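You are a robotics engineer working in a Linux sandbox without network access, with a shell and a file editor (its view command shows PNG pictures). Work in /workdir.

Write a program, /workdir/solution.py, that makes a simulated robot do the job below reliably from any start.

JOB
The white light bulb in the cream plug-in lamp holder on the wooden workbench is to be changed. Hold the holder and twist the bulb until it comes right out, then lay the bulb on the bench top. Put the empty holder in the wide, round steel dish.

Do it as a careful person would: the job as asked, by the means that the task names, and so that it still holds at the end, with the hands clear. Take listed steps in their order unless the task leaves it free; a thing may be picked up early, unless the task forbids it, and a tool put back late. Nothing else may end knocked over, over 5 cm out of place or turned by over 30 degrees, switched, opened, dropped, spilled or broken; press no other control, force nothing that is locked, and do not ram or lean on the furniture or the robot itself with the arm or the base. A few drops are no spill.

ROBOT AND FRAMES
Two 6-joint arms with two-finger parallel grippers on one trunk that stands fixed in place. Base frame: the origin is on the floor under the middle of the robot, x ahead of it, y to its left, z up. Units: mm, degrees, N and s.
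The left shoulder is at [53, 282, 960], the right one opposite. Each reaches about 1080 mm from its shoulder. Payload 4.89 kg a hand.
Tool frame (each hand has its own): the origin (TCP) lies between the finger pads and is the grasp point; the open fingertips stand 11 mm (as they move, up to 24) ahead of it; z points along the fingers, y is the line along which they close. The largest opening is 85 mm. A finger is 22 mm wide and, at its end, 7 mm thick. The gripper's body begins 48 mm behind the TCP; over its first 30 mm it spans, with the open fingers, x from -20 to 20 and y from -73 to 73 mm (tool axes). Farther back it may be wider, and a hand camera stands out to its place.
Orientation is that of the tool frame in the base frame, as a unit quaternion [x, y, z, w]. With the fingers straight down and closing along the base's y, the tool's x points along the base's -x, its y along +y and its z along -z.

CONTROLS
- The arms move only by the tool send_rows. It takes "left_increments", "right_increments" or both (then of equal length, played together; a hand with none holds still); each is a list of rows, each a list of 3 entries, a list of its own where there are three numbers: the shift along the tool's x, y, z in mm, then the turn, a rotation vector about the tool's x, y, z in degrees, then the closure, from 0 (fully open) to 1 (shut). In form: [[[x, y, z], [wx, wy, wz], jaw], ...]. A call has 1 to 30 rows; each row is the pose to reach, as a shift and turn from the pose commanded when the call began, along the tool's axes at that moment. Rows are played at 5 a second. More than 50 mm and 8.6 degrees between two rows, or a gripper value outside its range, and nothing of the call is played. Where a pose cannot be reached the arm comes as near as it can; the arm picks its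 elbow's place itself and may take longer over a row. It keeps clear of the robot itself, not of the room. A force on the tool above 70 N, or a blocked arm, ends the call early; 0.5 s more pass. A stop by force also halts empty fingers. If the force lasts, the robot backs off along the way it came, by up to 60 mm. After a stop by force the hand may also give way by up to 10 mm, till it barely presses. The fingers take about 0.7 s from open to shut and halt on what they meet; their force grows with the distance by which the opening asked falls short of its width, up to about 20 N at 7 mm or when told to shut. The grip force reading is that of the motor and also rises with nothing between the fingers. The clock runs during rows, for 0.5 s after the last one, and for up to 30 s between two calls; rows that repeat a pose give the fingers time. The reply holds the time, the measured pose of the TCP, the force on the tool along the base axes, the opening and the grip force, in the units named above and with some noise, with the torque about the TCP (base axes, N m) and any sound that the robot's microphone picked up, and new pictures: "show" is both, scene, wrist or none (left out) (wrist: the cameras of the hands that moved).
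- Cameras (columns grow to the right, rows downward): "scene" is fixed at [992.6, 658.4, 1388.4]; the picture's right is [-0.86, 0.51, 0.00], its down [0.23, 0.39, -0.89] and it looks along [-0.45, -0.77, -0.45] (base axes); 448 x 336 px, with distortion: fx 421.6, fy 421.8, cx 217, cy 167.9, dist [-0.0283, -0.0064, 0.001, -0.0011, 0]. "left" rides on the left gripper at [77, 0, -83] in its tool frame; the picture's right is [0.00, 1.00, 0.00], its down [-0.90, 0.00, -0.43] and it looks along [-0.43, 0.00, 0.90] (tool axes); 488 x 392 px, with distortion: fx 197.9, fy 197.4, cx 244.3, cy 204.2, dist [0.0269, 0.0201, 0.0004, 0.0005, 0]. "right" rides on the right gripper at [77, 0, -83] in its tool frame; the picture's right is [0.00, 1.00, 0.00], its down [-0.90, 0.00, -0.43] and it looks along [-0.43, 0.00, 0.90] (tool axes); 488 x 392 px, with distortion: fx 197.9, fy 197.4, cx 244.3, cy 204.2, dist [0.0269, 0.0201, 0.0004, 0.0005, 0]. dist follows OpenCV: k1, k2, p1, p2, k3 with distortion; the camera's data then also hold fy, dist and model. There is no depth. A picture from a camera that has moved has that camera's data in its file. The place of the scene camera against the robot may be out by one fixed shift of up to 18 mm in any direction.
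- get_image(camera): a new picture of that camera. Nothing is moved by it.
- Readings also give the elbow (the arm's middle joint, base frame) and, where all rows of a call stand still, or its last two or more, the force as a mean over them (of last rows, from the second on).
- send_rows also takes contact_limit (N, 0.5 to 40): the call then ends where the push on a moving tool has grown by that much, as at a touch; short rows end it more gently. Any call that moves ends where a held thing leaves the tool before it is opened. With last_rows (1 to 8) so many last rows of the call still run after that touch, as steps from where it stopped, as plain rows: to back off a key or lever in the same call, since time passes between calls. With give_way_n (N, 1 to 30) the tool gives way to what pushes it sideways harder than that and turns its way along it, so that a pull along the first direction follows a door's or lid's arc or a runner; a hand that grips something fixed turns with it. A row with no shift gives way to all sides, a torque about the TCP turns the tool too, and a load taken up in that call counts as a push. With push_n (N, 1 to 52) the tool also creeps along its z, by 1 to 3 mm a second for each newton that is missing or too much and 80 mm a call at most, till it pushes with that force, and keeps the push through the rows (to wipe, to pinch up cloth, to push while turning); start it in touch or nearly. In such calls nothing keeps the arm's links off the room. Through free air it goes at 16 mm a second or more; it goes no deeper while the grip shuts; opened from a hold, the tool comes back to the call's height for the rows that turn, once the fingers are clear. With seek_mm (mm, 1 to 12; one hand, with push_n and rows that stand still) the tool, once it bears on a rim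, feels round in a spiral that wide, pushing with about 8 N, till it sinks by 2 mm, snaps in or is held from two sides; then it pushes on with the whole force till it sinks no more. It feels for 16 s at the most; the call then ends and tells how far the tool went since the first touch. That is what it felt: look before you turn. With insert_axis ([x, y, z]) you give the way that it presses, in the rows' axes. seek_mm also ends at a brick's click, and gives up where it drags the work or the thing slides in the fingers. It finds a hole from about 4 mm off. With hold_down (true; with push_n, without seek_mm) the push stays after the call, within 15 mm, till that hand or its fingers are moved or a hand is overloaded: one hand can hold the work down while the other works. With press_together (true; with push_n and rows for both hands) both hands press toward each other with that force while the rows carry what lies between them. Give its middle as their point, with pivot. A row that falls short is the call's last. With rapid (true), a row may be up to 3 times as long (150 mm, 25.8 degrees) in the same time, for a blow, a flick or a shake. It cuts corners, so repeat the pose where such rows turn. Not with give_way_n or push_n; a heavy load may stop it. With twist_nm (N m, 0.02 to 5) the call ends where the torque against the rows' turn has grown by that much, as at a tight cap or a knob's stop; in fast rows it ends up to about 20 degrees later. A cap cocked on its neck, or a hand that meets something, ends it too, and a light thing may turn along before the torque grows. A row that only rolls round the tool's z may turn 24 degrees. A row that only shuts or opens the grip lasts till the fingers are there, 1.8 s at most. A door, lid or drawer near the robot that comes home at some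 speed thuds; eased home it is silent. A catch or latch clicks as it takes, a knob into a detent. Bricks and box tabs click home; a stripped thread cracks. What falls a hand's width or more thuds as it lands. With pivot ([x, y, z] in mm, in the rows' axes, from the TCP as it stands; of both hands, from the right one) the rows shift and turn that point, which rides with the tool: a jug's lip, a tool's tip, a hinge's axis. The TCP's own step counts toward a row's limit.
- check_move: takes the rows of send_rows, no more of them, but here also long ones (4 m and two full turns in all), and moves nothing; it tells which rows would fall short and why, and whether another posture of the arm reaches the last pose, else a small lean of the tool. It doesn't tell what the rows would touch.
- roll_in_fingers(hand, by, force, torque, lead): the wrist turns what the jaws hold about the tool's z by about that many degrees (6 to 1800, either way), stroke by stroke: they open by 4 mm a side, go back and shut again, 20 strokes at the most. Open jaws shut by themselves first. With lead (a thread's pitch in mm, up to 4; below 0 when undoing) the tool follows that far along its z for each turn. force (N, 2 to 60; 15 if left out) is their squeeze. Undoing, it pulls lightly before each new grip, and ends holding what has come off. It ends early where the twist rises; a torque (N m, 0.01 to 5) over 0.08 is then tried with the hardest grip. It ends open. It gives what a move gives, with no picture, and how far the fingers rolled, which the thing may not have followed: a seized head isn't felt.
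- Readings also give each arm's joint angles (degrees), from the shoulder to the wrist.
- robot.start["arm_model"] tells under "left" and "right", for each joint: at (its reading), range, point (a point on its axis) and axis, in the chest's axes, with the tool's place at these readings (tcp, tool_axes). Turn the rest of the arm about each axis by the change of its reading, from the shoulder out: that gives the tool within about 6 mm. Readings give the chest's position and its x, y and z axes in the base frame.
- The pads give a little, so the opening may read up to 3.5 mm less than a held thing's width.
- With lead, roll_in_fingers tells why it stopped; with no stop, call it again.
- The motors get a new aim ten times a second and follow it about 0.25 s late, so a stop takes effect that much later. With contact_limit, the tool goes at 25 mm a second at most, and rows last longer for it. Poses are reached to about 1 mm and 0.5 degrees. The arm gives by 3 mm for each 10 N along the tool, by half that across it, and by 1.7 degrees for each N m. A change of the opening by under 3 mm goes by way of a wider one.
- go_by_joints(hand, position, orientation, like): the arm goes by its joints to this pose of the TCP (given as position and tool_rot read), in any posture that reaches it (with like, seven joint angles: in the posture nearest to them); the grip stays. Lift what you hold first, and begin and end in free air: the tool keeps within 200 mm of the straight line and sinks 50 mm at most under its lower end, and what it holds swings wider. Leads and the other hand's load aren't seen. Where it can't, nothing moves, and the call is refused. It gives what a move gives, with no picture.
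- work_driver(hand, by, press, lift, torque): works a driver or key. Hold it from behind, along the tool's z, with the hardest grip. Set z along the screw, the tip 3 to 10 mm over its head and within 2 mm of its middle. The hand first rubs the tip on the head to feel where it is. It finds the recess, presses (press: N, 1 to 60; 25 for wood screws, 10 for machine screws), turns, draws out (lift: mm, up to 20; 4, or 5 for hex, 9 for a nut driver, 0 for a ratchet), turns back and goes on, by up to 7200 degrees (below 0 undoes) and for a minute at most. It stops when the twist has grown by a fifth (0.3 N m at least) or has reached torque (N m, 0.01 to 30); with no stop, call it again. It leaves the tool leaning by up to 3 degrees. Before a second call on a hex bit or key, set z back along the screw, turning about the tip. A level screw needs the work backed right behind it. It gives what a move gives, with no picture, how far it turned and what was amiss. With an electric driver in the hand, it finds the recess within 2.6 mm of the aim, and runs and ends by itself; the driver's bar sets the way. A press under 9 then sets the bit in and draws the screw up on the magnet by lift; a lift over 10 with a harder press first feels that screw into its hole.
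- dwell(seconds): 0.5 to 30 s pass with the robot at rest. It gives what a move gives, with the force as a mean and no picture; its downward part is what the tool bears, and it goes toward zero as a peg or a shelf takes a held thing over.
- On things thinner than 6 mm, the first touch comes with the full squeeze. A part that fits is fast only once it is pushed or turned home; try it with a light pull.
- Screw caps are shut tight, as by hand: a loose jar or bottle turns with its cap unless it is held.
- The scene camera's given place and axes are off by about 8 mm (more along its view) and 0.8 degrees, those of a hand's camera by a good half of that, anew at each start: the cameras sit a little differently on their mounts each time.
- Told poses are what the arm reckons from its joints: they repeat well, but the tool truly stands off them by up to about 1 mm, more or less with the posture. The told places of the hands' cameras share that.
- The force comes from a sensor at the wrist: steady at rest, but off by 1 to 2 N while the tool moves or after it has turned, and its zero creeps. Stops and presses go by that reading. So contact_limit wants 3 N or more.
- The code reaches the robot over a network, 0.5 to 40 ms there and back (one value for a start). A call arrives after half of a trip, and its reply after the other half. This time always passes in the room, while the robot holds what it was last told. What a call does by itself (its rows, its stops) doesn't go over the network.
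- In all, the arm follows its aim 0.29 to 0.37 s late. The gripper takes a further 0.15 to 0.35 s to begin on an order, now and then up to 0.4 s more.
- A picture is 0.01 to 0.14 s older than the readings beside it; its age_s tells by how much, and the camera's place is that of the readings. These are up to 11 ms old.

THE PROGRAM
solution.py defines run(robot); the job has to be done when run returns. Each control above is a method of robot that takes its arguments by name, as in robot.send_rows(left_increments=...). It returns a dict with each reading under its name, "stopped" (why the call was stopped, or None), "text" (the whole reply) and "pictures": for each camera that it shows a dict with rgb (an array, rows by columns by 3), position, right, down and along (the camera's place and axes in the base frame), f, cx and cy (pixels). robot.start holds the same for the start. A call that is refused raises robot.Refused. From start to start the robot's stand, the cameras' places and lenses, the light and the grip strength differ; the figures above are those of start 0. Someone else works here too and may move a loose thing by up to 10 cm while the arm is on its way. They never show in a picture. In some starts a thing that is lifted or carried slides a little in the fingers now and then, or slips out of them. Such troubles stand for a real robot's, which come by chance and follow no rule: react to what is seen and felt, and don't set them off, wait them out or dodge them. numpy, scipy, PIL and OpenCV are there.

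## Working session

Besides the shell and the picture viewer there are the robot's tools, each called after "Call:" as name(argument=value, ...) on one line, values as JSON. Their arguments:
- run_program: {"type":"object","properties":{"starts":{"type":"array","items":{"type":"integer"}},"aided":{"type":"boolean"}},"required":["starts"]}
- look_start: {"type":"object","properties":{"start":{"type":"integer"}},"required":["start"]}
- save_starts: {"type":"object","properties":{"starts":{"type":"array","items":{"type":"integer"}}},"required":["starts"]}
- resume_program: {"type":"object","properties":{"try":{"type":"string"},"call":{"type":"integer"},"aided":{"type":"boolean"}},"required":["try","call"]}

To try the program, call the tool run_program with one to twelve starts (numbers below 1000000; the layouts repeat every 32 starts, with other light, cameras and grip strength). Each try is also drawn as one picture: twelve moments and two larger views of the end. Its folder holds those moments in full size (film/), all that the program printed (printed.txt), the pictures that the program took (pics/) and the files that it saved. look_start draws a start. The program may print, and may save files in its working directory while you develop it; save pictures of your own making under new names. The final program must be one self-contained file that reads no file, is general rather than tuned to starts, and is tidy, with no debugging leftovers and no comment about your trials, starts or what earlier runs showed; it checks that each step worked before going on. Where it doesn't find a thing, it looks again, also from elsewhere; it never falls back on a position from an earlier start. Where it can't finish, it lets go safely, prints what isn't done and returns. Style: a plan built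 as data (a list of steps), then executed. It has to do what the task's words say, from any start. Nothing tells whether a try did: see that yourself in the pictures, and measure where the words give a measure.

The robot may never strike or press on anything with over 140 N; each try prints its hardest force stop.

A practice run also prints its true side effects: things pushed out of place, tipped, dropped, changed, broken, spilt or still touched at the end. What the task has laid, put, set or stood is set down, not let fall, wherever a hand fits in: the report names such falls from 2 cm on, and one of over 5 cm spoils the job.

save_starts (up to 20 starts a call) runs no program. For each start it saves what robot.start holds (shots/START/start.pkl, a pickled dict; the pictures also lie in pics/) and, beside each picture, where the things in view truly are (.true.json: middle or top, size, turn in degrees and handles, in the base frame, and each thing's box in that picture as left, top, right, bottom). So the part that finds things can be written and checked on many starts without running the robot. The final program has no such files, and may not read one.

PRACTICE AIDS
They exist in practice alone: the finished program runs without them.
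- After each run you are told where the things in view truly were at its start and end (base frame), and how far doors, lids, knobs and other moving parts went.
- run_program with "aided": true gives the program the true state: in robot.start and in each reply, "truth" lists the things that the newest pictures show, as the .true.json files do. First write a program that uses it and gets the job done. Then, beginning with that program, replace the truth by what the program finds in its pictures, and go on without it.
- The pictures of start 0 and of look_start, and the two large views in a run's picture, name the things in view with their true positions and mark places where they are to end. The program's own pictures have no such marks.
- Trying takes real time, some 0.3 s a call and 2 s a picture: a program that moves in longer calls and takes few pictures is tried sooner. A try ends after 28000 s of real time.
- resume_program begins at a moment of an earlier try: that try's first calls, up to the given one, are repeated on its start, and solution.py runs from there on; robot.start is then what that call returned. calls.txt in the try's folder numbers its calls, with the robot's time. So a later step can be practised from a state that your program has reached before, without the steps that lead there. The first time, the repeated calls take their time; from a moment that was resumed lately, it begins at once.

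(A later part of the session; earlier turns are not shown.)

```bash
cd /workdir; cat src/f_rig.py; sed -n 1,250p src/g_job.py
```

```text
# ---------------------------------------------------------------- moving

class Rig:
    """The robot and what it knows of its surroundings. It moves only where there is room."""

    ROWS_PER_CALL, DEGREES_PER_ROW = 25, 5.5
    LINK_ROOM = 55.0            # how high the arm's links stay over the bench top, whatever stands on it
    DETOURS = ((12, 0), (25, 0), (45, 0), (80, 0), (130, 0), (80, 70), (130, 120), (200, 0), (200, 120),
               (300, 160))      # up from the lower end of a way, and toward the robot

    def __init__(self, robot):
        self.robot = robot
        self.readings = dict(robot.start)
        self.chest = np.array(robot.start["chest position"])
        self.arms = {hand: Arm(robot.start["arm_model"][hand], self.chest) for hand in HANDS}
        self.camera_error = {hand: np.zeros(6) for hand in HANDS}
        self.closure = dict.fromkeys(HANDS, 0.0)
        self.bench = None
        self.held = {}          # hand: the thing in it, in its tool frame
        self.gripped_at = {}    # hand: the opening at which it took hold of that
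        self.lying = {}         # shape: the thing, for what is known to lie on the bench
        self.last_seen = {}     # shape: where to look for it first

    # readings

    def pose(self, hand):
        return (np.array(self.readings[hand + "_position"], float),
                Rotation.from_quat(self.readings[hand + "_tool_rot"]).as_matrix())

    def joints(self, hand):
        return np.array(self.readings[hand + "_joint angles"], float)[Arm.JOINTS]

    def opening(self, hand):
        return min(self.readings[hand + "_gripper_width"], FULL_OPENING)

    def hand_with(self, shape):
        return next((hand for hand, thing in self.held.items() if thing.shape is shape), None)

    def load(self, hand):
        """The thing in a hand, in the base frame."""
        return self.held[hand].carried(*self.pose(hand))

    def tool(self, hand, loaded=True):
        """A hand as it is now, as balls in its tool frame."""
        load = [self.held[hand].balls()] if loaded and hand in self.held else []
        return np.vstack([hand_balls(self.opening(hand)), *load])

    def body(self, hand, loaded=True):
        links = self.arms[hand].forward(self.joints(hand)[None])[2][0]
        return np.vstack([place_balls(self.tool(hand, loaded), *self.pose(hand)), links])

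    def call(self, control, **arguments):
        """Use one of the robot's controls, and make sure afterwards that nothing held is gone."""
        try:
            reply = getattr(self.robot, control)(**arguments)
        except self.robot.Refused as refusal:
            raise Trouble(f"{control} was refused: {refusal}") from None
        self.readings.update(reply)
        stop = reply.get("stopped") or ""
        for hand in list(self.held):
            if self.opening(hand) < 0.65 * self.gripped_at[hand] or f"({hand} hand): the held thing left" in stop:
                raise Trouble(f"the {self.let_go(hand).shape.name} is gone from the {hand} hand")
        return reply

    def take_hold(self, hand, thing):
        """Note that a hand has shut on a thing."""
        self.lying.pop(thing.shape, None)
        self.held[hand], self.gripped_at[hand] = thing.seen_from(*self.pose(hand)), self.opening(hand)

    def let_go(self, hand):
        """Note that a hand no longer holds its thing."""
        thing = self.load(hand)
        del self.held[hand]
        self.last_seen[thing.shape] = thing.middle()
        return thing

    def look(self, hand, at_load_of=None):
        """A picture from a hand's camera. What is held counts as being in the way, unless it is looked at."""
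        picture = self.call("get_image", camera=hand)["pictures"][hand]
        return View(picture, self.pose(hand), self.camera_error[hand],
                    np.vstack([self.body(each, each != at_load_of) for each in HANDS]))

    # room

    def clear_of_things(self, balls, ignore=None):
        things = [thing.balls() for shape, thing in self.lying.items() if shape is not ignore]
        return gap(balls, np.vstack(things)) if things else np.full(len(balls), np.inf)

    def hindrance(self, hand, position, axes, tool, height=Bench.CLUTTER, partner=None, apart=15.0, ignore=None):
        """What speaks against rows of poses; infinite where they are out of reach or too tight.

        height: the least room over the bench top; apart: the least room to the partner's balls,
        which are those of the other arm as it stands unless others are given.
        """
        q, spare = self.arms[hand].solve(position, axes)
        cost = unless(spare > 0) + 0.6 * np.maximum(14 - spare, 0)
        rows = np.flatnonzero(spare > 0)
        if len(rows):
            balls = self.arms[hand].body(q[rows], tool)
            partner = self.body(OTHER[hand]) if partner is None else partner[rows]
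            cost[rows] += unless(gap(balls, partner) > apart) \
                + unless(self.clear_of_things(balls, ignore) > min(height, 12))
            if self.bench:
                cost[rows] += unless(self.bench.over_top(balls) > height) + 0.25 * self.bench.in_clutter(balls) \
                    + unless(self.bench.over_top(balls[:, len(tool):]) > self.LINK_ROOM)
        return cost

    def bodies(self, hand, position, axes, tool):
        return self.arms[hand].body(self.arms[hand].solve(position, axes)[0], tool)

    # moves

    def follow(self, hand, positions, axes, **limits):
        """Play rows of poses. Tells whether a touch that was asked for ended them early."""
        for first in range(0, len(positions), self.ROWS_PER_CALL):
            part = slice(first, first + self.ROWS_PER_CALL)
            here, facing = self.pose(hand)
            turns = Rotation.from_matrix(facing.T @ axes[part]).as_rotvec(degrees=True)
            rows = [[shift.tolist(), rotation.tolist(), self.closure[hand]]
                    for shift, rotation in zip((positions[part] - here) @ facing, turns)]
            stop = self.call("send_rows", **{hand + "_increments": rows + rows[-1:]}, **limits)["stopped"]
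            if stop and limits and "as was asked" in stop:
                return True
            if stop:
                raise Trouble(f"the {hand} hand was stopped: {stop}")
            here, facing = self.pose(hand)
            if norm(here - positions[part][-1]) > 8 or degrees_apart(facing, axes[part][-1]) > 5:
                raise Trouble(f"the {hand} hand did not get where it was sent")
        return False

    def leg(self, hand, start, end, step):
        """Poses along a straight line, turning the way that the joints can follow."""
        arm = self.arms[hand]
        first, last = (arm.solve(position[None], axes[None])[0] for position, axes in (start, end))
        last[:, 5] -= 360 * np.round((last[:, 5] - first[:, 5]) / 360) * (degrees_apart(start[1], end[1]) < 10)
        t = np.linspace(0, 1, 200)
        positions, axes = start[0] + col(t) * (end[0] - start[0]), arm.forward(first + col(t) * (last - first))[1]
        rows = np.maximum(norm(np.diff(positions, axis=0)) / step,
                          degrees_apart(axes[:-1], axes[1:]) / self.DEGREES_PER_ROW).cumsum()
        chosen = 1 + np.searchsorted(rows, np.linspace(0, rows[-1], int(rows[-1] + 1.9))[1:])
        return positions[chosen], axes[chosen]

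    def travel(self, hand, position, axes):
        """Go through free air: straight if there is room, else up, across and down, as low as will do."""
        arm, tool, (here, facing) = self.arms[hand], self.tool(hand), self.pose(hand)
        if norm(position - here) < 3 and degrees_apart(facing, axes) < 1.5:
            return
        step, height = (18.0, Bench.CLUTTER - 3) if hand in self.held else (30.0, Bench.CLUTTER + 10)
        partner = self.body(OTHER[hand])
        q, spare = arm.solve(np.array([here, position]), np.array([facing, axes]))
        least_spare, apart = min(spare[0], 0) - 1, min(gap(arm.body(q, tool), partner).min() - 3, 15)
        low = min(here[2], position[2])
        for corners in [[here, position]] + [[np.array([x - back, y, max(z, low + up)]) for x, y, z in (here, position)]
                                             for up, back in self.DETOURS]:
            stops = [(here, facing), (corners[0], facing), (corners[1], axes), (position, axes)]
            legs = [self.leg(hand, start, end, step) for start, end in zip(stops, stops[1:])]
            across = self.bodies(hand, np.vstack([corners[0], legs[1][0]]), np.vstack([facing[None], legs[1][1]]), tool)
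            if self.clear_of_things(across).min() < 8 or (self.bench and self.bench.over_top(across).min() < height):
                continue
            positions, turns = (np.concatenate(parts) for parts in zip(*legs))
            q, spare = arm.solve(positions, turns)
            if spare.min() > least_spare and np.abs(np.diff(q, axis=0)).max(initial=0) < 25 \
                    and gap(arm.body(q, tool), partner).min() > apart:
                self.follow(hand, positions, turns)
                return
        raise Trouble(f"there is no free way for the {hand} hand")

    def feel(self, hand, position, axes=None, force=6.0, step=5.0):
        """Go slowly and straight. Tells whether the hand touched something on the way."""
        start = self.pose(hand)
        end = (position, start[1] if axes is None else axes)
        return self.follow(hand, *self.leg(hand, start, end, step), contact_limit=force)

    def back_off(self, hand, distance):
        position, axes = self.pose(hand)
        return self.feel(hand, position - axes[:, 2] * distance, force=8.0)

    def order_opening(self, hand, opening):
        """Have the fingers open so far during the moves to come."""
        self.closure[hand] = float(np.clip(1 - opening / FULL_OPENING, 0, 1))

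    def set_fingers(self, hand, opening):
        """Open the fingers so far; 0 shuts them with full force. Tells where they halt."""
        self.order_opening(hand, opening)
        self.call("send_rows", **{hand + "_increments": [[[0, 0, 0], [0, 0, 0], self.closure[hand]]] * 3})
        return self.opening(hand)


# ---------------------------------------------------------------- choosing poses

def presenting(held, origin, axis, roll):
    """Tool poses that hold a thing at these places, from above but rolled about its axis."""
    axes = frame(axis, apply(turn(axis, roll), -UP)) @ frame(held.axis, np.array([0.0, 0.0, 1.0])).T
    return origin - apply(axes, held.origin), axes


def width_at(shape, s):
    return 2 * float(shape.radius(s))


def plan_view(rig, hands, point, sight, azimuth):
    """A hand and pose for looking down on a point. sight: from the camera to the point, in tool axes.

    For far points the hand is rolled over, which brings its camera farther out.
    """
    aside, dip, roll = grid(range(-60, 61, 15), (100, 90, 80, 70, 60, 50, 45), (0, 180))
    axes = pointing(azimuth + aside, dip) @ turn(UP, roll)
    position = point - apply(axes, CAMERA_AT + sight)
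    cost = 0.3 * (np.abs(aside) + roll) + np.abs(dip - 92) \
        + unless(slope_of(apply(axes, unit(sight))) < -46) + unless(position[:, 0] < LOOKING_REACH)
    options = [(total.min(), hand, total.argmin()) for hand in hands
               for total in [cost + rig.hindrance(hand, position, axes, rig.tool(hand), height=60.0, apart=30.0)
                             - 0.05 * SIDE[hand] * point[1]]]
    total, hand, i = min(options, default=(np.inf, None, None))
    return (hand, position[i], axes[i]) if np.isfinite(total) else None


def plan_grasp(rig, hand, thing, grip, opening, most_lean):
    """The pose from which a hand, opened so far, best takes a thing at this place on its axis; or None.

    most_lean: how far from square to a lying holder the fingers may point.
    """
    shape = thing.shape
    azimuth, dip, side, depth = grid(range(0, 360, 12), (89, 85, *range(81, 29, -4)), (-1, 1), (0, 4, 7, 10, 13, 16))
    along = heading(azimuth, -dip)
    onward = thing.axis if grip < shape.middle else -thing.axis     # from the grip to the free end
    axes = frame(along, col(side) * onward)
    position = thing.at(grip) - along * col(depth)
    cost = 1.5 * depth + 0.05 * degrees_apart(pointing(0, 90), axes) + 0.5 * np.abs(slope_of(axes[..., 1]))
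    if shape is BULB:
        cost += 0.4 * (90 - dip) + 10 * (side < 0)
    elif abs(onward[2]) > 0.7:          # a standing holder is taken aslant, so that it can be laid flat
        cost += 0.8 * np.abs(dip - 41) + 25 * (side < 0)
    else:
        lean = np.degrees(np.arcsin(along @ onward))
        cost += 0.4 * np.abs(lean - (3 if shape is LAMP else 12)) + 25 * (side < 0) + 80 * (lean < -8) \
            + unless(np.abs(lean) < most_lean)
    ready, shut = hand_balls(opening), hand_balls(width_at(shape, grip))
    height = 2.5 + max(thing.underside() - rig.bench.height, 0)

    def surcharge(rows):
        p, a = position[rows], axes[rows]
        return (rig.hindrance(hand, p, a, np.vstack([ready, shut]), height, ignore=shape) / 4
                + rig.hindrance(hand, p - along[rows] * 110, a, ready, height=5.0, ignore=shape)
                + rig.hindrance(hand, p + UP * 40, a, shut, height, ignore=shape)
                + unless(gap(place_balls(ready, p, a), thing.balls()) > 1))

    i = cheapest(cost, surcharge)
    return None if i is None else (position[i], axes[i])


def plan_waiting(rig, hand):
    """A pose in which a hand keeps its thing low over the bench, out of the other's way; or None."""
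    here, facing = rig.pose(hand)
    x, y, z = grid(range(-90, 91, 30), range(200, 426, 25), range(60, 161, 10))
    position = np.column_stack([here[0] + x, SIDE[hand] * y, rig.bench.height + z])
    axes = np.tile(facing, (len(position), 1, 1))
    cost = 0.5 * z - 0.2 * y + 0.1 * np.abs(x) - 0.3 * np.minimum(rig.bench.inward(position), 120)
    i = cheapest(cost, lambda rows: rig.hindrance(hand, position[rows], axes[rows], rig.tool(hand)))
    return None if i is None else (position[i], facing)


def facing_globe(lamp):
    """The tool pose that takes the globe along the lamp's axis, camera uppermost."""
    return lamp.at(GLOBE_AT), frame(-lamp.axis, UP)


def plan_twisting(rig, hand):
    """A pose that holds the lamp low over bare wood, with room for the other hand to roll; or None."""
    bench, held, turner = rig.bench, rig.held[hand], OTHER[hand]
    x, y, z, swing, slope, roll = grid(range(640, 1041, 25), range(-350, 351, 25), (70, 80, 95, 115),
                                       (0, 12, 24, 36), (26, 30, 34, 38, 44), (0, 20, 40))
    lamp = Thing(LAMP, np.column_stack([x, y, bench.height + z]), heading(-SIDE[hand] * (90 + swing), slope))
    position, axes = presenting(held, lamp.origin, lamp.axis, SIDE[hand] * roll)
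    globe, facing = facing_globe(lamp)
    sagged = facing_globe(Thing(LAMP, lamp.origin - 5 * UP, heading(-SIDE[hand] * (90 + swing), slope - 5)))
    cost = 0.5 * (globe[:, 2] - bench.height) + 0.1 * np.abs(roll - 20) + 0.03 * norm(position - rig.pose(hand)[0]) \
        - 0.3 * np.minimum(bench.room(globe), 70) - 0.3 * np.minimum(bench.inward(globe), 110) \
        + unless(bench.inward(globe) > 50) + unless(rig.arms[turner].solve(globe, facing)[1] > 5)

    def surcharge(rows):
        holding = rig.bodies(hand, position[rows], axes[rows], rig.tool(hand, loaded=False))
        return (rig.hindrance(hand, position[rows], axes[rows], rig.tool(hand))
                + rig.hindrance(turner, globe[rows], facing[rows], ROLLING_HAND, partner=holding, apart=12.0)
                + rig.hindrance(turner, sagged[0][rows], sagged[1][rows], ROLLING_HAND, 25.0, holding, apart=4.0) / 4
                + rig.hindrance(turner, lamp.at(GLOBE_AT + 60)[rows], facing[rows], hand_balls(85), partner=holding))

    i = cheapest(cost, surcharge)
    return None if i is None else (position[i], axes[i])


def free_end(held):
    """Where another hand can take a holder that one hand has."""
    return COLLAR_AT if norm(held.at(COLLAR_AT)) > norm(held.at(PLUG_AT)) else PLUG_AT


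def taking(holder, grip, roll):
    """The tool pose that takes a holder at its free end, leaning away from the hand that has it."""
    square = unit(flat(apply(turn(holder.axis, roll), -UP), holder.axis))
    along = unit(square + holder.axis * np.tan(np.radians(-25 if grip == COLLAR_AT else 25)))
    return holder.at(grip) - along * 6, frame(along, holder.axis)


def plan_hand_over(rig, hand):
    """The pose in which a hand offers the holder, and the roll at which the other takes it; or None."""
    bench, held, taker = rig.bench, rig.held[hand], OTHER[hand]
    grip = free_end(held)
    x, y, z, swing, slope, roll, spread = grid(range(640, 1001, 25), range(-200, 201, 25), (65, 75, 90, 110, 135),
                                               (-20, 0, 20, 40), (-25, 0, 25), (30, 45, 60), (90, 105))
    holder = Thing(HOLDER, np.column_stack([x, y, bench.height + z]), heading(180 + SIDE[hand] * swing, slope))
    position, axes = presenting(held, holder.origin, holder.axis, SIDE[hand] * roll)
    other_roll = SIDE[hand] * (roll - spread)
    goal, facing = taking(holder, grip, other_roll)
    ready = hand_balls(width_at(HOLDER, grip) + 20)
    cost = 0.5 * z + 0.2 * (np.abs(swing) + np.abs(roll - 45) + spread) + 0.03 * norm(position - rig.pose(hand)[0]) \
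        - 0.3 * np.minimum(bench.room(holder.middle()), 70) - 0.3 * np.minimum(bench.inward(holder.middle()), 120) \
        + 0.6 * np.abs(slope) + unless(bench.inward(holder.middle()) > 50)
    rows = np.flatnonzero(np.isfinite(cost))
    cost[rows] += unless(rig.arms[hand].solve(position[rows], axes[rows])[1] > 0) \
        + unless(rig.arms[taker].solve(goal[rows], facing[rows])[1] > 0)

    def surcharge(rows):
        p, a, g, f = position[rows], axes[rows], goal[rows], facing[rows]
        giving = rig.bodies(hand, p, a, hand_balls(rig.opening(hand) + 22))
        return (rig.hindrance(hand, p, a, rig.tool(hand))
                + rig.hindrance(hand, p - a[..., 2] * 60, a, ready, partner=rig.bodies(taker, g, f, ready), apart=4.0)
                + rig.hindrance(taker, g, f, ready, partner=giving, apart=4.0)
                + rig.hindrance(taker, g - f[..., 2] * 70, f, ready, partner=giving))

    i = cheapest(cost, surcharge)
    return None if i is None else (position[i], axes[i], other_roll[i])


def plan_set_down(rig, hand, dish=None):
    """The pose in which a hand's thing rests in the dish or, without one, on bare wood; or None."""
    bench, held = rig.bench, rig.held[hand]
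    shape, floor = held.shape, bench.height + (DISH_FLOOR if dish else 0)
    azimuth, dip = grid(range(-180, 180, 10), range(20, 161, 5))
    axes = pointing(azimuth, dip)
    turned = held.carried(np.zeros(3), axes)
    if shape is BULB:       # the globe turns between the pads once the cap has touched
        tilt, lowest = slope_of(turned.axis) - shape.rests[0][1], turned.middle()[:, 2] - GLOBE_RADIUS
        usable = (tilt > -25) & (tilt < 30)
    else:
        tilt = np.min([np.abs(slope_of(turned.axis) - slope) for _, slope in shape.rests[:1 if dish else None]], 0)
        lowest, usable = turned.underside(), tilt < 14
    if dish:
        spots = dish.origin[:2] + np.column_stack(grid((-8, 0, 8), (-8, 0, 8)))
    else:
        spots = bench.PLACES[::4, ::4][bench.distance[::4, ::4] > 40]
    spot, k = (index.astype(int) for index in grid(range(len(spots)), np.flatnonzero(usable)))
    position = np.column_stack([spots[spot] - turned.middle()[k, :2], floor - lowest[k]])
    axes, laid = axes[k], held.carried(position, axes[k])
    cost = 0.6 * np.abs(tilt[k]) + 0.05 * degrees_apart(rig.pose(hand)[1], axes)
    if dish:
        cost += 0.6 * norm(spots[spot] - dish.origin[:2])
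    else:
        room = np.min([bench.room(laid.at(s)) - r for s, r in shape.profile], 0)
        cost += 0.03 * norm(position - rig.pose(hand)[0]) - 0.6 * np.minimum(room, 45) + unless(room > 8) \
            + 0.2 * np.maximum(position[:, 0] - EASY_REACH, 0)
    open_hand = hand_balls(min(rig.opening(hand) + 18, FULL_OPENING))

    def surcharge(rows):
        p, a, ignore = position[rows], axes[rows], DISH if dish else None
        apart = rig.clear_of_things(place_balls(held.balls(), p, a), ignore)
        return (rig.hindrance(hand, p, a, open_hand, height=floor - bench.height + 1, ignore=ignore)
                + rig.hindrance(hand, p + UP * 60, a, rig.tool(hand), height=5.0)
                + np.maximum(45 - apart, 0) + unless(apart > 12)
                + (unless(gap(place_balls(open_hand, p, a), dish.balls()) > 3) if dish else 0))

    i = cheapest(cost, surcharge)
    return None if i is None else (position[i], axes[i])


def plan_into_dish(rig, hand):
    return plan_set_down(rig, hand, rig.lying[DISH])


def lies_in(holder, dish):
    return norm(flat(holder.middle() - dish.origin)) < DISH_RADIUS - 30 \
        and holder.underside() < dish.origin[2] + DISH_FLOOR + 8


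# ---------------------------------------------------------------- doing the job

class Job(Rig):
    """The skills that the plan is made of. Each checks its result and raises Trouble if it fails."""

    FITS_LYING, FITS_HELD, FITS_AS_PART = 0.46, 0.33, 0.37      # the least match of edges for a thing close by
    SURVEYS = (((850, 70), (890, 300)), ((760, 160), (1180, 200)), ((820, 480), (1180, 430)))   # x, and y outward

    def __init__(self, robot):
        super().__init__(robot)
        self.hints = {}         # shape: where the survey seemed to show it
        self.ruled_out = []     # what was taken for a thing, but did not bear a closer look
        self.misses = 0         # how many grips in a row have failed
        self.bulb_loosened = self.bulb_out = self.bulb_laid = self.bulb_seen_lying = False
        self.holder_in_dish = self.hands_clear = False

    # looking

    def level(self):
        """The height of the bench top: as measured or, till then, a usual one for the robot."""
        return self.bench.height if self.bench else self.chest[2] - 80

    def overview(self, hand, places):
        """Pictures from high above these places."""
        views = []
        for x, y in places:
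            view = plan_view(self, [hand], np.array([x, SIDE[hand] * y, self.level()]), 370 * PAST_FINGERS, 0.0)
            if view:
                self.travel(*view)
                views.append(self.look(hand))
        return views

    def look_rolled(self, hand):
        """Another picture from the same spot, with the hand rolled round its camera by a right angle."""
        position, axes = self.pose(hand)
        rolled = axes @ turn(UP, -SIDE[hand] * 90.0)
        self.travel(hand, position + (axes - rolled) @ CAMERA_AT, rolled)
        return self.look(hand)

    def survey(self):
        """Calibrate the hand cameras, measure the bench and note where lamp and dish seem to be."""
        pairs = []
        for hand in HANDS:
            self.camera_error[hand] = np.zeros(6)
            views = self.overview(hand, self.SURVEYS[0])
            if len(views) < 2:
                raise Trouble(f"the {hand} hand cannot look over the bench")
            self.camera_error[hand] = camera_error([*views, self.look_rolled(hand)], self.level())
            for view in views:
                view.correct(self.camera_error[hand])
            pairs.append(views)
        self.bench = Bench(pairs)
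        for shape in (LAMP, DISH):
            self.hints[shape] = search(shape, sum(pairs, []), self.bench)
        for dish in self.hints[DISH][:1]:
```

```bash
cd /workdir; sed -n 250,661p src/g_job.py
```

```text
        for dish in self.hints[DISH][:1]:
            if dish.match > DISH.sure:
                self.lying[DISH] = dish

    def close_look(self, point):
        """Pictures of a place from near by and from two sides, by a free hand if one gets there."""
        views, point = [], np.array([*point[:2], self.bench.height + 20])
        free = [hand for hand in HANDS if hand not in self.held]
        for hands, sight in [(free, far * PAST_FINGERS) for far in (240, 310, 370)] + [(self.held, 240 * PAST_LOAD)]:
            for azimuth in (-35, 35):
                view = plan_view(self, hands, point, sight, azimuth)
                if view:
                    self.travel(*view)
                    views.append(self.look(view[0]))
            if views:
                break
        return views

    def places_to_look(self, shape):
        """Where a thing was last, what the survey hinted at, and then what new overviews suggest."""
        if shape in self.last_seen:
            yield self.last_seen[shape]
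        yield from (thing.middle() for thing in self.hints.pop(shape, [])[:3])
        for places in self.SURVEYS:
            for hand in sorted(HANDS, key=lambda each: each in self.held):
                if hand in self.held:
                    self.set_down(hand)
                views = self.overview(hand, places)
                self.make_way(hand)
                for thing in search(shape, views, self.bench)[:2] if views else ():
                    if thing.match > shape.sure - 0.15:
                        yield thing.middle()

    def could_be(self, thing, views):
        """Whether a find is whole, not a part of something else, and not ruled out before."""
        if thing.shape is LAMP and match(HOLDER, thing.origin[None], thing.axis[None], views, 0.5) < self.FITS_AS_PART:
            return False
        others = [other.balls() for shape, other in self.lying.items() if shape not in (thing.shape, DISH)]
        return all(gap(thing.balls(), balls) > -10 for balls in others) \
            and all(other.shape is not thing.shape or other.shift_from(thing) > 8 for other in self.ruled_out)

    def find(self, shape):
        """Look for a thing from place to place, till it is seen from close by."""
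        for hand in list(self.held):
            self.make_way(hand)
        for place in self.places_to_look(shape):
            views = self.close_look(place)
            for thing in search(shape, views, self.bench, place) if views else ():
                if thing.match > shape.sure and self.could_be(thing, views):
                    self.lying[shape], self.last_seen[shape] = thing, thing.middle()
                    return thing
        self.lying.pop(shape, None)
        self.ruled_out.clear()
        raise Lost(f"the {shape.name} is nowhere to be seen")

    def still_there(self, thing, hand):
        """A fresh, close measure of a thing that should be lying where it was seen."""
        view = self.look(hand)
        seen = max((refine(thing, [view], mm, mm, resting_on(self.bench.height)) for mm in (2.5, 5.0)),
                   key=lambda fit: fit.match)
        if seen.match < self.FITS_LYING:
            self.ruled_out.append(self.lying.pop(thing.shape))
            raise Trouble(f"the {thing.shape.name} is not where it was seen")
        self.lying[thing.shape], self.last_seen[thing.shape] = seen, seen.middle()
        return seen

    def measure_load(self, hand, cameras):
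        """See how a thing sits in a hand now, as it may slide there. Tells how far it has shifted."""
        views = [self.look(camera, at_load_of=hand) for camera in cameras]
        before, pose = self.load(hand), self.pose(hand)
        seen = in_fingers(before, views, *pose, self.opening(hand))
        if seen.match < self.FITS_HELD:
            self.take_anew(hand)
        self.held[hand] = seen.seen_from(*pose)
        return seen.shift_from(before)

    def dish_shows_holder(self):
        views = self.close_look(self.lying[DISH].origin)
        dish = refine(self.lying[DISH], views, 4.0, 2.0, resting_on(self.bench.height))
        return dish.match > self.FITS_LYING and any(
            holder.match > self.FITS_LYING and lies_in(holder, dish)
            for holder in search(HOLDER, views, self.bench, dish.origin, 45.0))

    def bulb_shows_in_holder(self, keeper):
        lamp = self.load(keeper)
        bulb = refine(Thing(BULB, lamp.at(3), lamp.axis), [self.look(keeper, at_load_of=keeper)], 4.0, 3.0,
                      lambda rows: 0.002 * norm(flat(rows.origin - lamp.origin, lamp.axis)) ** 2)
        return bulb.match > self.FITS_AS_PART

    # handling

    def make_way(self, hand):
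        """Take a hand to its own side: high up if it is empty, else low and still over the bench."""
        if hand in self.held:
            pose = plan_waiting(self, hand)
        else:
            self.order_opening(hand, FULL_OPENING)
            pose = np.array([680.0, SIDE[hand] * 400.0, self.bench.height + 300]), pointing(0, 90)
        if pose:
            self.travel(hand, *pose)

    def close_on(self, hand, thing, grip, position, axes):
        """Go the last stretch to a grip and shut the fingers. On a miss, open and draw back."""
        opening = self.opening(hand)
        if self.feel(hand, position, axes) and norm(self.pose(hand)[0] - position) > 6:
            miss = "met something on its way to"
        elif not -6 < self.set_fingers(hand, 0) - width_at(thing.shape, grip) < 9:
            miss = "did not get hold of"
            self.set_fingers(hand, opening)
        else:
            self.misses = 0
            return
        self.misses += 1
        self.back_off(hand, 40)
        raise Trouble(f"the {hand} hand {miss} the {thing.shape.name}")

    def correct_aim(self, hand, thing, grip, position, axes):
        """Measure a thing again on the way to it. Gives it anew, with the grasp pose moved to match."""
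        seen = self.still_there(thing, hand)
        if seen.shift_from(thing) > 12:
            raise Trouble(f"the {thing.shape.name} has shifted")
        if thing.shape is not BULB:
            axes = frame(axes[:, 2], seen.axis * np.sign(seen.axis @ axes[:, 0]))
        return seen, position + seen.at(grip) - thing.at(grip), axes

    def pick_up(self, thing, hands):
        """Pick a thing up with the first of these hands that reaches it. Tells whether one did."""
        shape = thing.shape
        for lean, (grip, spare), hand in product((35, 62), np.roll(shape.grips, -self.misses, 0), hands):
            opening = width_at(shape, grip) + spare
            if OTHER[hand] not in self.held:
                self.make_way(OTHER[hand])
            grasp = plan_grasp(self, hand, thing, grip, opening, lean)
            if grasp:
                break
        else:
            return False
        self.order_opening(hand, opening)
        position, axes = grasp
        self.travel(hand, position - axes[:, 2] * 110, axes)
        thing, position, axes = self.correct_aim(hand, thing, grip, position, axes)
        if self.feel(hand, position - axes[:, 2] * 45, axes):
            raise Trouble(f"the {hand} hand met something over the {shape.name}")
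        thing, position, axes = self.correct_aim(hand, thing, grip, position, axes)
        self.close_on(hand, thing, grip, position, axes)
        self.take_hold(hand, thing)
        position, axes = self.pose(hand)
        self.follow(hand, *self.leg(hand, (position, axes), (position + UP * 36, axes), 9.0))
        self.measure_load(hand, [hand])
        return True

    def fetch(self, thing, hands):
        """Pick a thing up, freeing the other hand for it if need be."""
        busy = list(self.held)
        if self.pick_up(thing, [hand for hand in hands if hand not in busy]):
            return
        for hand in busy:
            self.set_down(hand)
        if not self.pick_up(thing, busy):
            self.ruled_out.append(thing)
            raise Trouble(f"no hand reaches the {thing.shape.name}")

    def tip_down(self, hand, level):
        """A bulb lands on its cap. Go on down to this level in an arc round the cap, drawing it along a little."""
        here, axes = self.pose(hand)
        above = np.linspace(here[2] - level, -3, 14)
        span = np.sqrt(np.maximum(GLOBE_TO_TIP ** 2 - (GLOBE_RADIUS + above) ** 2, 0))
        arc = col(1.2 * (span - span[0])) * unit(flat(self.load(hand).axis)) + col(above - above[0]) * UP
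        self.follow(hand, here + arc, np.tile(axes, (len(arc), 1, 1)), contact_limit=8.0)

    def lower(self, hand, position):
        """Lower a held thing till it is borne. Tells how far above the expected pose that was."""
        thing = self.load(hand)
        way = UP - 0.4 * flat(thing.axis) if thing.shape is BULB else UP
        if not self.feel(hand, position + way * 30):
            self.feel(hand, position - way * 25, force=4.0, step=2.5)
        for _ in range(3):
            if thing.shape is BULB and self.pose(hand)[0][2] > position[2] + 4:
                self.tip_down(hand, position[2])
        return self.pose(hand)[0][2] - position[2]

    def release(self, hand):
        """Open the fingers round a thing that is borne, and lift them off it."""
        thing = self.let_go(hand)
        self.lying[thing.shape] = thing
        self.set_fingers(hand, self.opening(hand) + 18)
        position, axes = self.pose(hand)
        self.feel(hand, position + unit(UP - axes[:, 2]) * 55, force=8.0)

    def sink(self, hand):
        """Go straight down till the hand, or what is in it, is borne."""
        self.feel(hand, np.array([*self.pose(hand)[0][:2], self.bench.height + 15]), force=4.0, step=3.0)

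    def set_down(self, hand):
        """Set down whatever a hand holds: on bare wood if it finds some, else where it is."""
        for _ in range(3):
            pose = plan_set_down(self, hand)
            if pose:
                self.travel(hand, pose[0] + UP * 60, pose[1])
                if abs(self.lower(hand, pose[0])) < 12:
                    break
                self.bench.mark_taken(self.load(hand).middle())
        else:
            self.sink(hand)
        self.bulb_laid |= self.held[hand].shape is BULB
        self.release(hand)

    def take_anew(self, hand):
        """Set down a thing that sits badly in the fingers; the plan will pick it up again."""
        name = self.held[hand].shape.name
        if OTHER[hand] not in self.held:
            self.get_free(OTHER[hand])
        self.set_down(hand)
        raise Trouble(f"the {name} sat badly in the {hand} hand and has been set down")

    def bring(self, hand, plan, above=0.0):
        """Carry a thing to where a plan wants it, planning again as long as it slides on the way."""
        for _ in range(4):
            pose = plan(self, hand) or self.take_anew(hand)
            self.travel(hand, pose[0] + UP * above, pose[1])
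            if self.measure_load(hand, [hand]) < 9:
                break
        return pose

    def get_free(self, hand):
        """Take away a hand that should be empty, first setting down anything that it may still pinch."""
        if self.closure[hand] == 1 and self.opening(hand) > 8:
            if OTHER[hand] not in self.held or norm(self.pose(hand)[0] - self.pose(OTHER[hand])[0]) > 150:
                self.sink(hand)
            self.set_fingers(hand, self.opening(hand) + 22)
        position, axes = self.pose(hand)
        if position[2] < self.bench.height + 180 \
                and self.arms[hand].solve((position - axes[:, 2] * 50)[None], axes[None])[1] > 0:
            self.back_off(hand, 50)
        self.make_way(hand)

    def hand_over(self, giver):
        """Pass the holder to the other hand."""
        taker = OTHER[giver]
        self.make_way(taker)
        roll = self.bring(giver, plan_hand_over)[2]
        grip = free_end(self.held[giver])
        position, axes = taking(self.load(giver), grip, roll)
        self.order_opening(taker, width_at(HOLDER, grip) + 20)
        self.travel(taker, position - axes[:, 2] * 70, axes)
        if self.measure_load(giver, HANDS) > 15:
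            raise Trouble("the holder has slid while the other hand came")
        holder = self.load(giver)
        self.close_on(taker, holder, grip, *taking(holder, grip, roll))
        self.let_go(giver)
        self.take_hold(taker, holder)
        self.set_fingers(giver, self.opening(giver) + 22)
        self.back_off(giver, 60)
        self.make_way(giver)

    # the steps of the plan

    def take_lamp(self):
        """Find the lamp and lift it by its holder, with the hand on the holder's side if it reaches."""
        try:
            lamp = self.find(LAMP)
        except Lost:
            self.bulb_out = self.bulb_loosened      # a loosened lamp falls apart when it drops
            raise
        self.fetch(lamp, sorted(HANDS, key=lambda hand: -SIDE[hand] * lamp.at(PLUG_AT)[1]))

    def twist_bulb_out(self):
        """With one hand keeping the holder, roll the bulb off its thread and draw it clear."""
        keeper = self.hand_with(LAMP)
        turner = OTHER[keeper]
        self.make_way(turner)
        self.bring(keeper, plan_twisting)
        position, axes = facing_globe(self.load(keeper))
        self.travel(turner, position - axes[:, 2] * 60, axes)
        slid = self.measure_load(keeper, HANDS)
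        lamp = self.load(keeper)
        position, axes = facing_globe(lamp)
        if slid > 15 or np.isinf(self.hindrance(turner, position[None], axes[None], ROLLING_HAND, 20.0,
                                                self.body(keeper, loaded=False)[None], apart=0.0)):
            raise Trouble("the lamp has slid while the other hand came")
        self.close_on(turner, lamp, GLOBE_AT, position, axes)
        self.bulb_loosened = True
        self.last_seen[BULB], self.last_seen[HOLDER] = lamp.at(GLOBE_AT), lamp.origin
        for _ in range(3):
            if "come off" in self.call("roll_in_fingers", hand=turner, by=-1080, force=20, lead=-THREAD_PITCH)["text"]:
                break
        if self.set_fingers(turner, 0) < GLOBE_RADIUS or self.back_off(turner, 28) \
                or self.opening(turner) < GLOBE_RADIUS:
            raise Trouble("the bulb did not come away with the hand")
        position, axes = self.pose(turner)
        self.take_hold(turner, Thing(BULB, position + axes[:, 2] * GLOBE_AT, -axes[:, 2]))
        self.bulb_out, self.held[keeper].shape = True, HOLDER
        self.measure_load(keeper, HANDS)

    def lay_bulb(self):
        """Set the bulb down on bare wood; one that has dropped is first picked up again."""
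        if not self.hand_with(BULB):
            self.fetch(self.find(BULB), HANDS)
        hand = self.hand_with(BULB)
        self.make_way(OTHER[hand])
        self.bring(hand, plan_set_down, above=60.0)
        self.set_down(hand)

    def check_bulb(self):
        """See that the bulb lies on its side on the bench top itself."""
        bulb = self.find(BULB)
        if bulb.middle()[2] > self.bench.height + GLOBE_RADIUS + 9 or slope_of(bulb.axis) < -10:
            self.bulb_laid = False
            raise Trouble("the bulb is not lying flat on the bench top")
        self.bench.mark_taken(bulb.middle())
        self.bulb_seen_lying = True

    def put_holder_in_dish(self):
        """Lay the holder on the floor of the dish, and see that it is there."""
        if DISH not in self.lying:
            self.find(DISH)
        if not self.hand_with(HOLDER):
            holder = self.find(HOLDER)
            self.holder_in_dish = lies_in(holder, self.lying[DISH])
            if self.holder_in_dish:
                return
            self.fetch(holder, sorted(HANDS, key=lambda hand: -SIDE[hand] * self.lying[DISH].origin[1]))
        hand = self.hand_with(HOLDER)
        if plan_into_dish(self, hand) is None and SIDE[hand] * self.lying[DISH].origin[1] < 0:
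            self.hand_over(hand)
            hand = OTHER[hand]
        for _ in range(3):
            pose, aimed_at = self.bring(hand, plan_into_dish, above=60.0), self.lying[DISH]
            if self.still_there(aimed_at, hand).shift_from(aimed_at) < 5:
                break
        if not -20 < self.lower(hand, pose[0]) < 15:
            self.feel(hand, pose[0] + UP * 60, force=10.0)
            del self.lying[DISH]
            raise Trouble("the holder did not come down on the floor of the dish")
        self.release(hand)
        self.holder_in_dish = self.dish_shows_holder()
        if not self.holder_in_dish:
            del self.lying[DISH]
            raise Trouble("the holder is not seen in the dish")

    def withdraw(self):
        """Set down anything that is still held and take both hands up and aside."""
        for hand in HANDS:
            if hand in self.held:
                self.set_down(hand)
            self.make_way(hand)
        self.hands_clear = True

    def recover(self):
        """After trouble: let things settle, free the empty hands and make sure where the bulb is."""
        self.bulb_seen_lying = False
        self.call("dwell", seconds=2.0)
        for hand in HANDS:
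            if hand not in self.held and self.bench:
                self.get_free(hand)
        keeper = self.hand_with(LAMP)
        if keeper and self.bulb_loosened and not self.bulb_shows_in_holder(keeper):
            self.bulb_out, self.held[keeper].shape = True, HOLDER


# ---------------------------------------------------------------- the plan

@dataclass(frozen=True)
class Step:
    goal: str
    act: Callable[[Job], None]
    done: Callable[[Job], bool]


PLAN = [
    Step("look over the bench", Job.survey, lambda job: job.bench is not None),
    Step("take the lamp by its holder", Job.take_lamp, lambda job: job.bulb_out or bool(job.hand_with(LAMP))),
    Step("twist the bulb right out", Job.twist_bulb_out, lambda job: job.bulb_out),
    Step("lay the bulb on the bench top", Job.lay_bulb, lambda job: job.bulb_laid),
    Step("see that the bulb lies there", Job.check_bulb, lambda job: job.bulb_seen_lying),
    Step("put the holder in the dish", Job.put_holder_in_dish, lambda job: job.holder_in_dish),
    Step("take the hands clear", Job.withdraw, lambda job: job.hands_clear),
]
PATIENCE = 16


def attempt(goal, act, job):
    """Do one thing. Tells the weight of the trouble that ended it, or 0 if there was none."""
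    try:
        act(job)
        return 0
    except Trouble as trouble:
        print(f"{goal}: {trouble}")
        return trouble.weight


def insist(goal, act, job):
    for _ in range(3):
        if not attempt(goal, act, job):
            return


def run(robot):
    """Always do the first step that is not done, so that a lost thing sends the job back to it."""
    job, patience = Job(robot), PATIENCE
    while patience > 0:
        step = next((step for step in PLAN if not step.done(job)), None)
        if step is None:
            print("Done: the bulb lies on the bench top and the empty holder is in the dish.")
            return
        trouble = attempt(step.goal, step.act, job)
        if trouble:
            patience -= trouble
            insist("recover", Job.recover, job)
    if job.bench:
        insist("let go safely", Job.withdraw, job)
    print("Not done: " + "; ".join(step.goal for step in PLAN if not step.done(job)) + ".")
```

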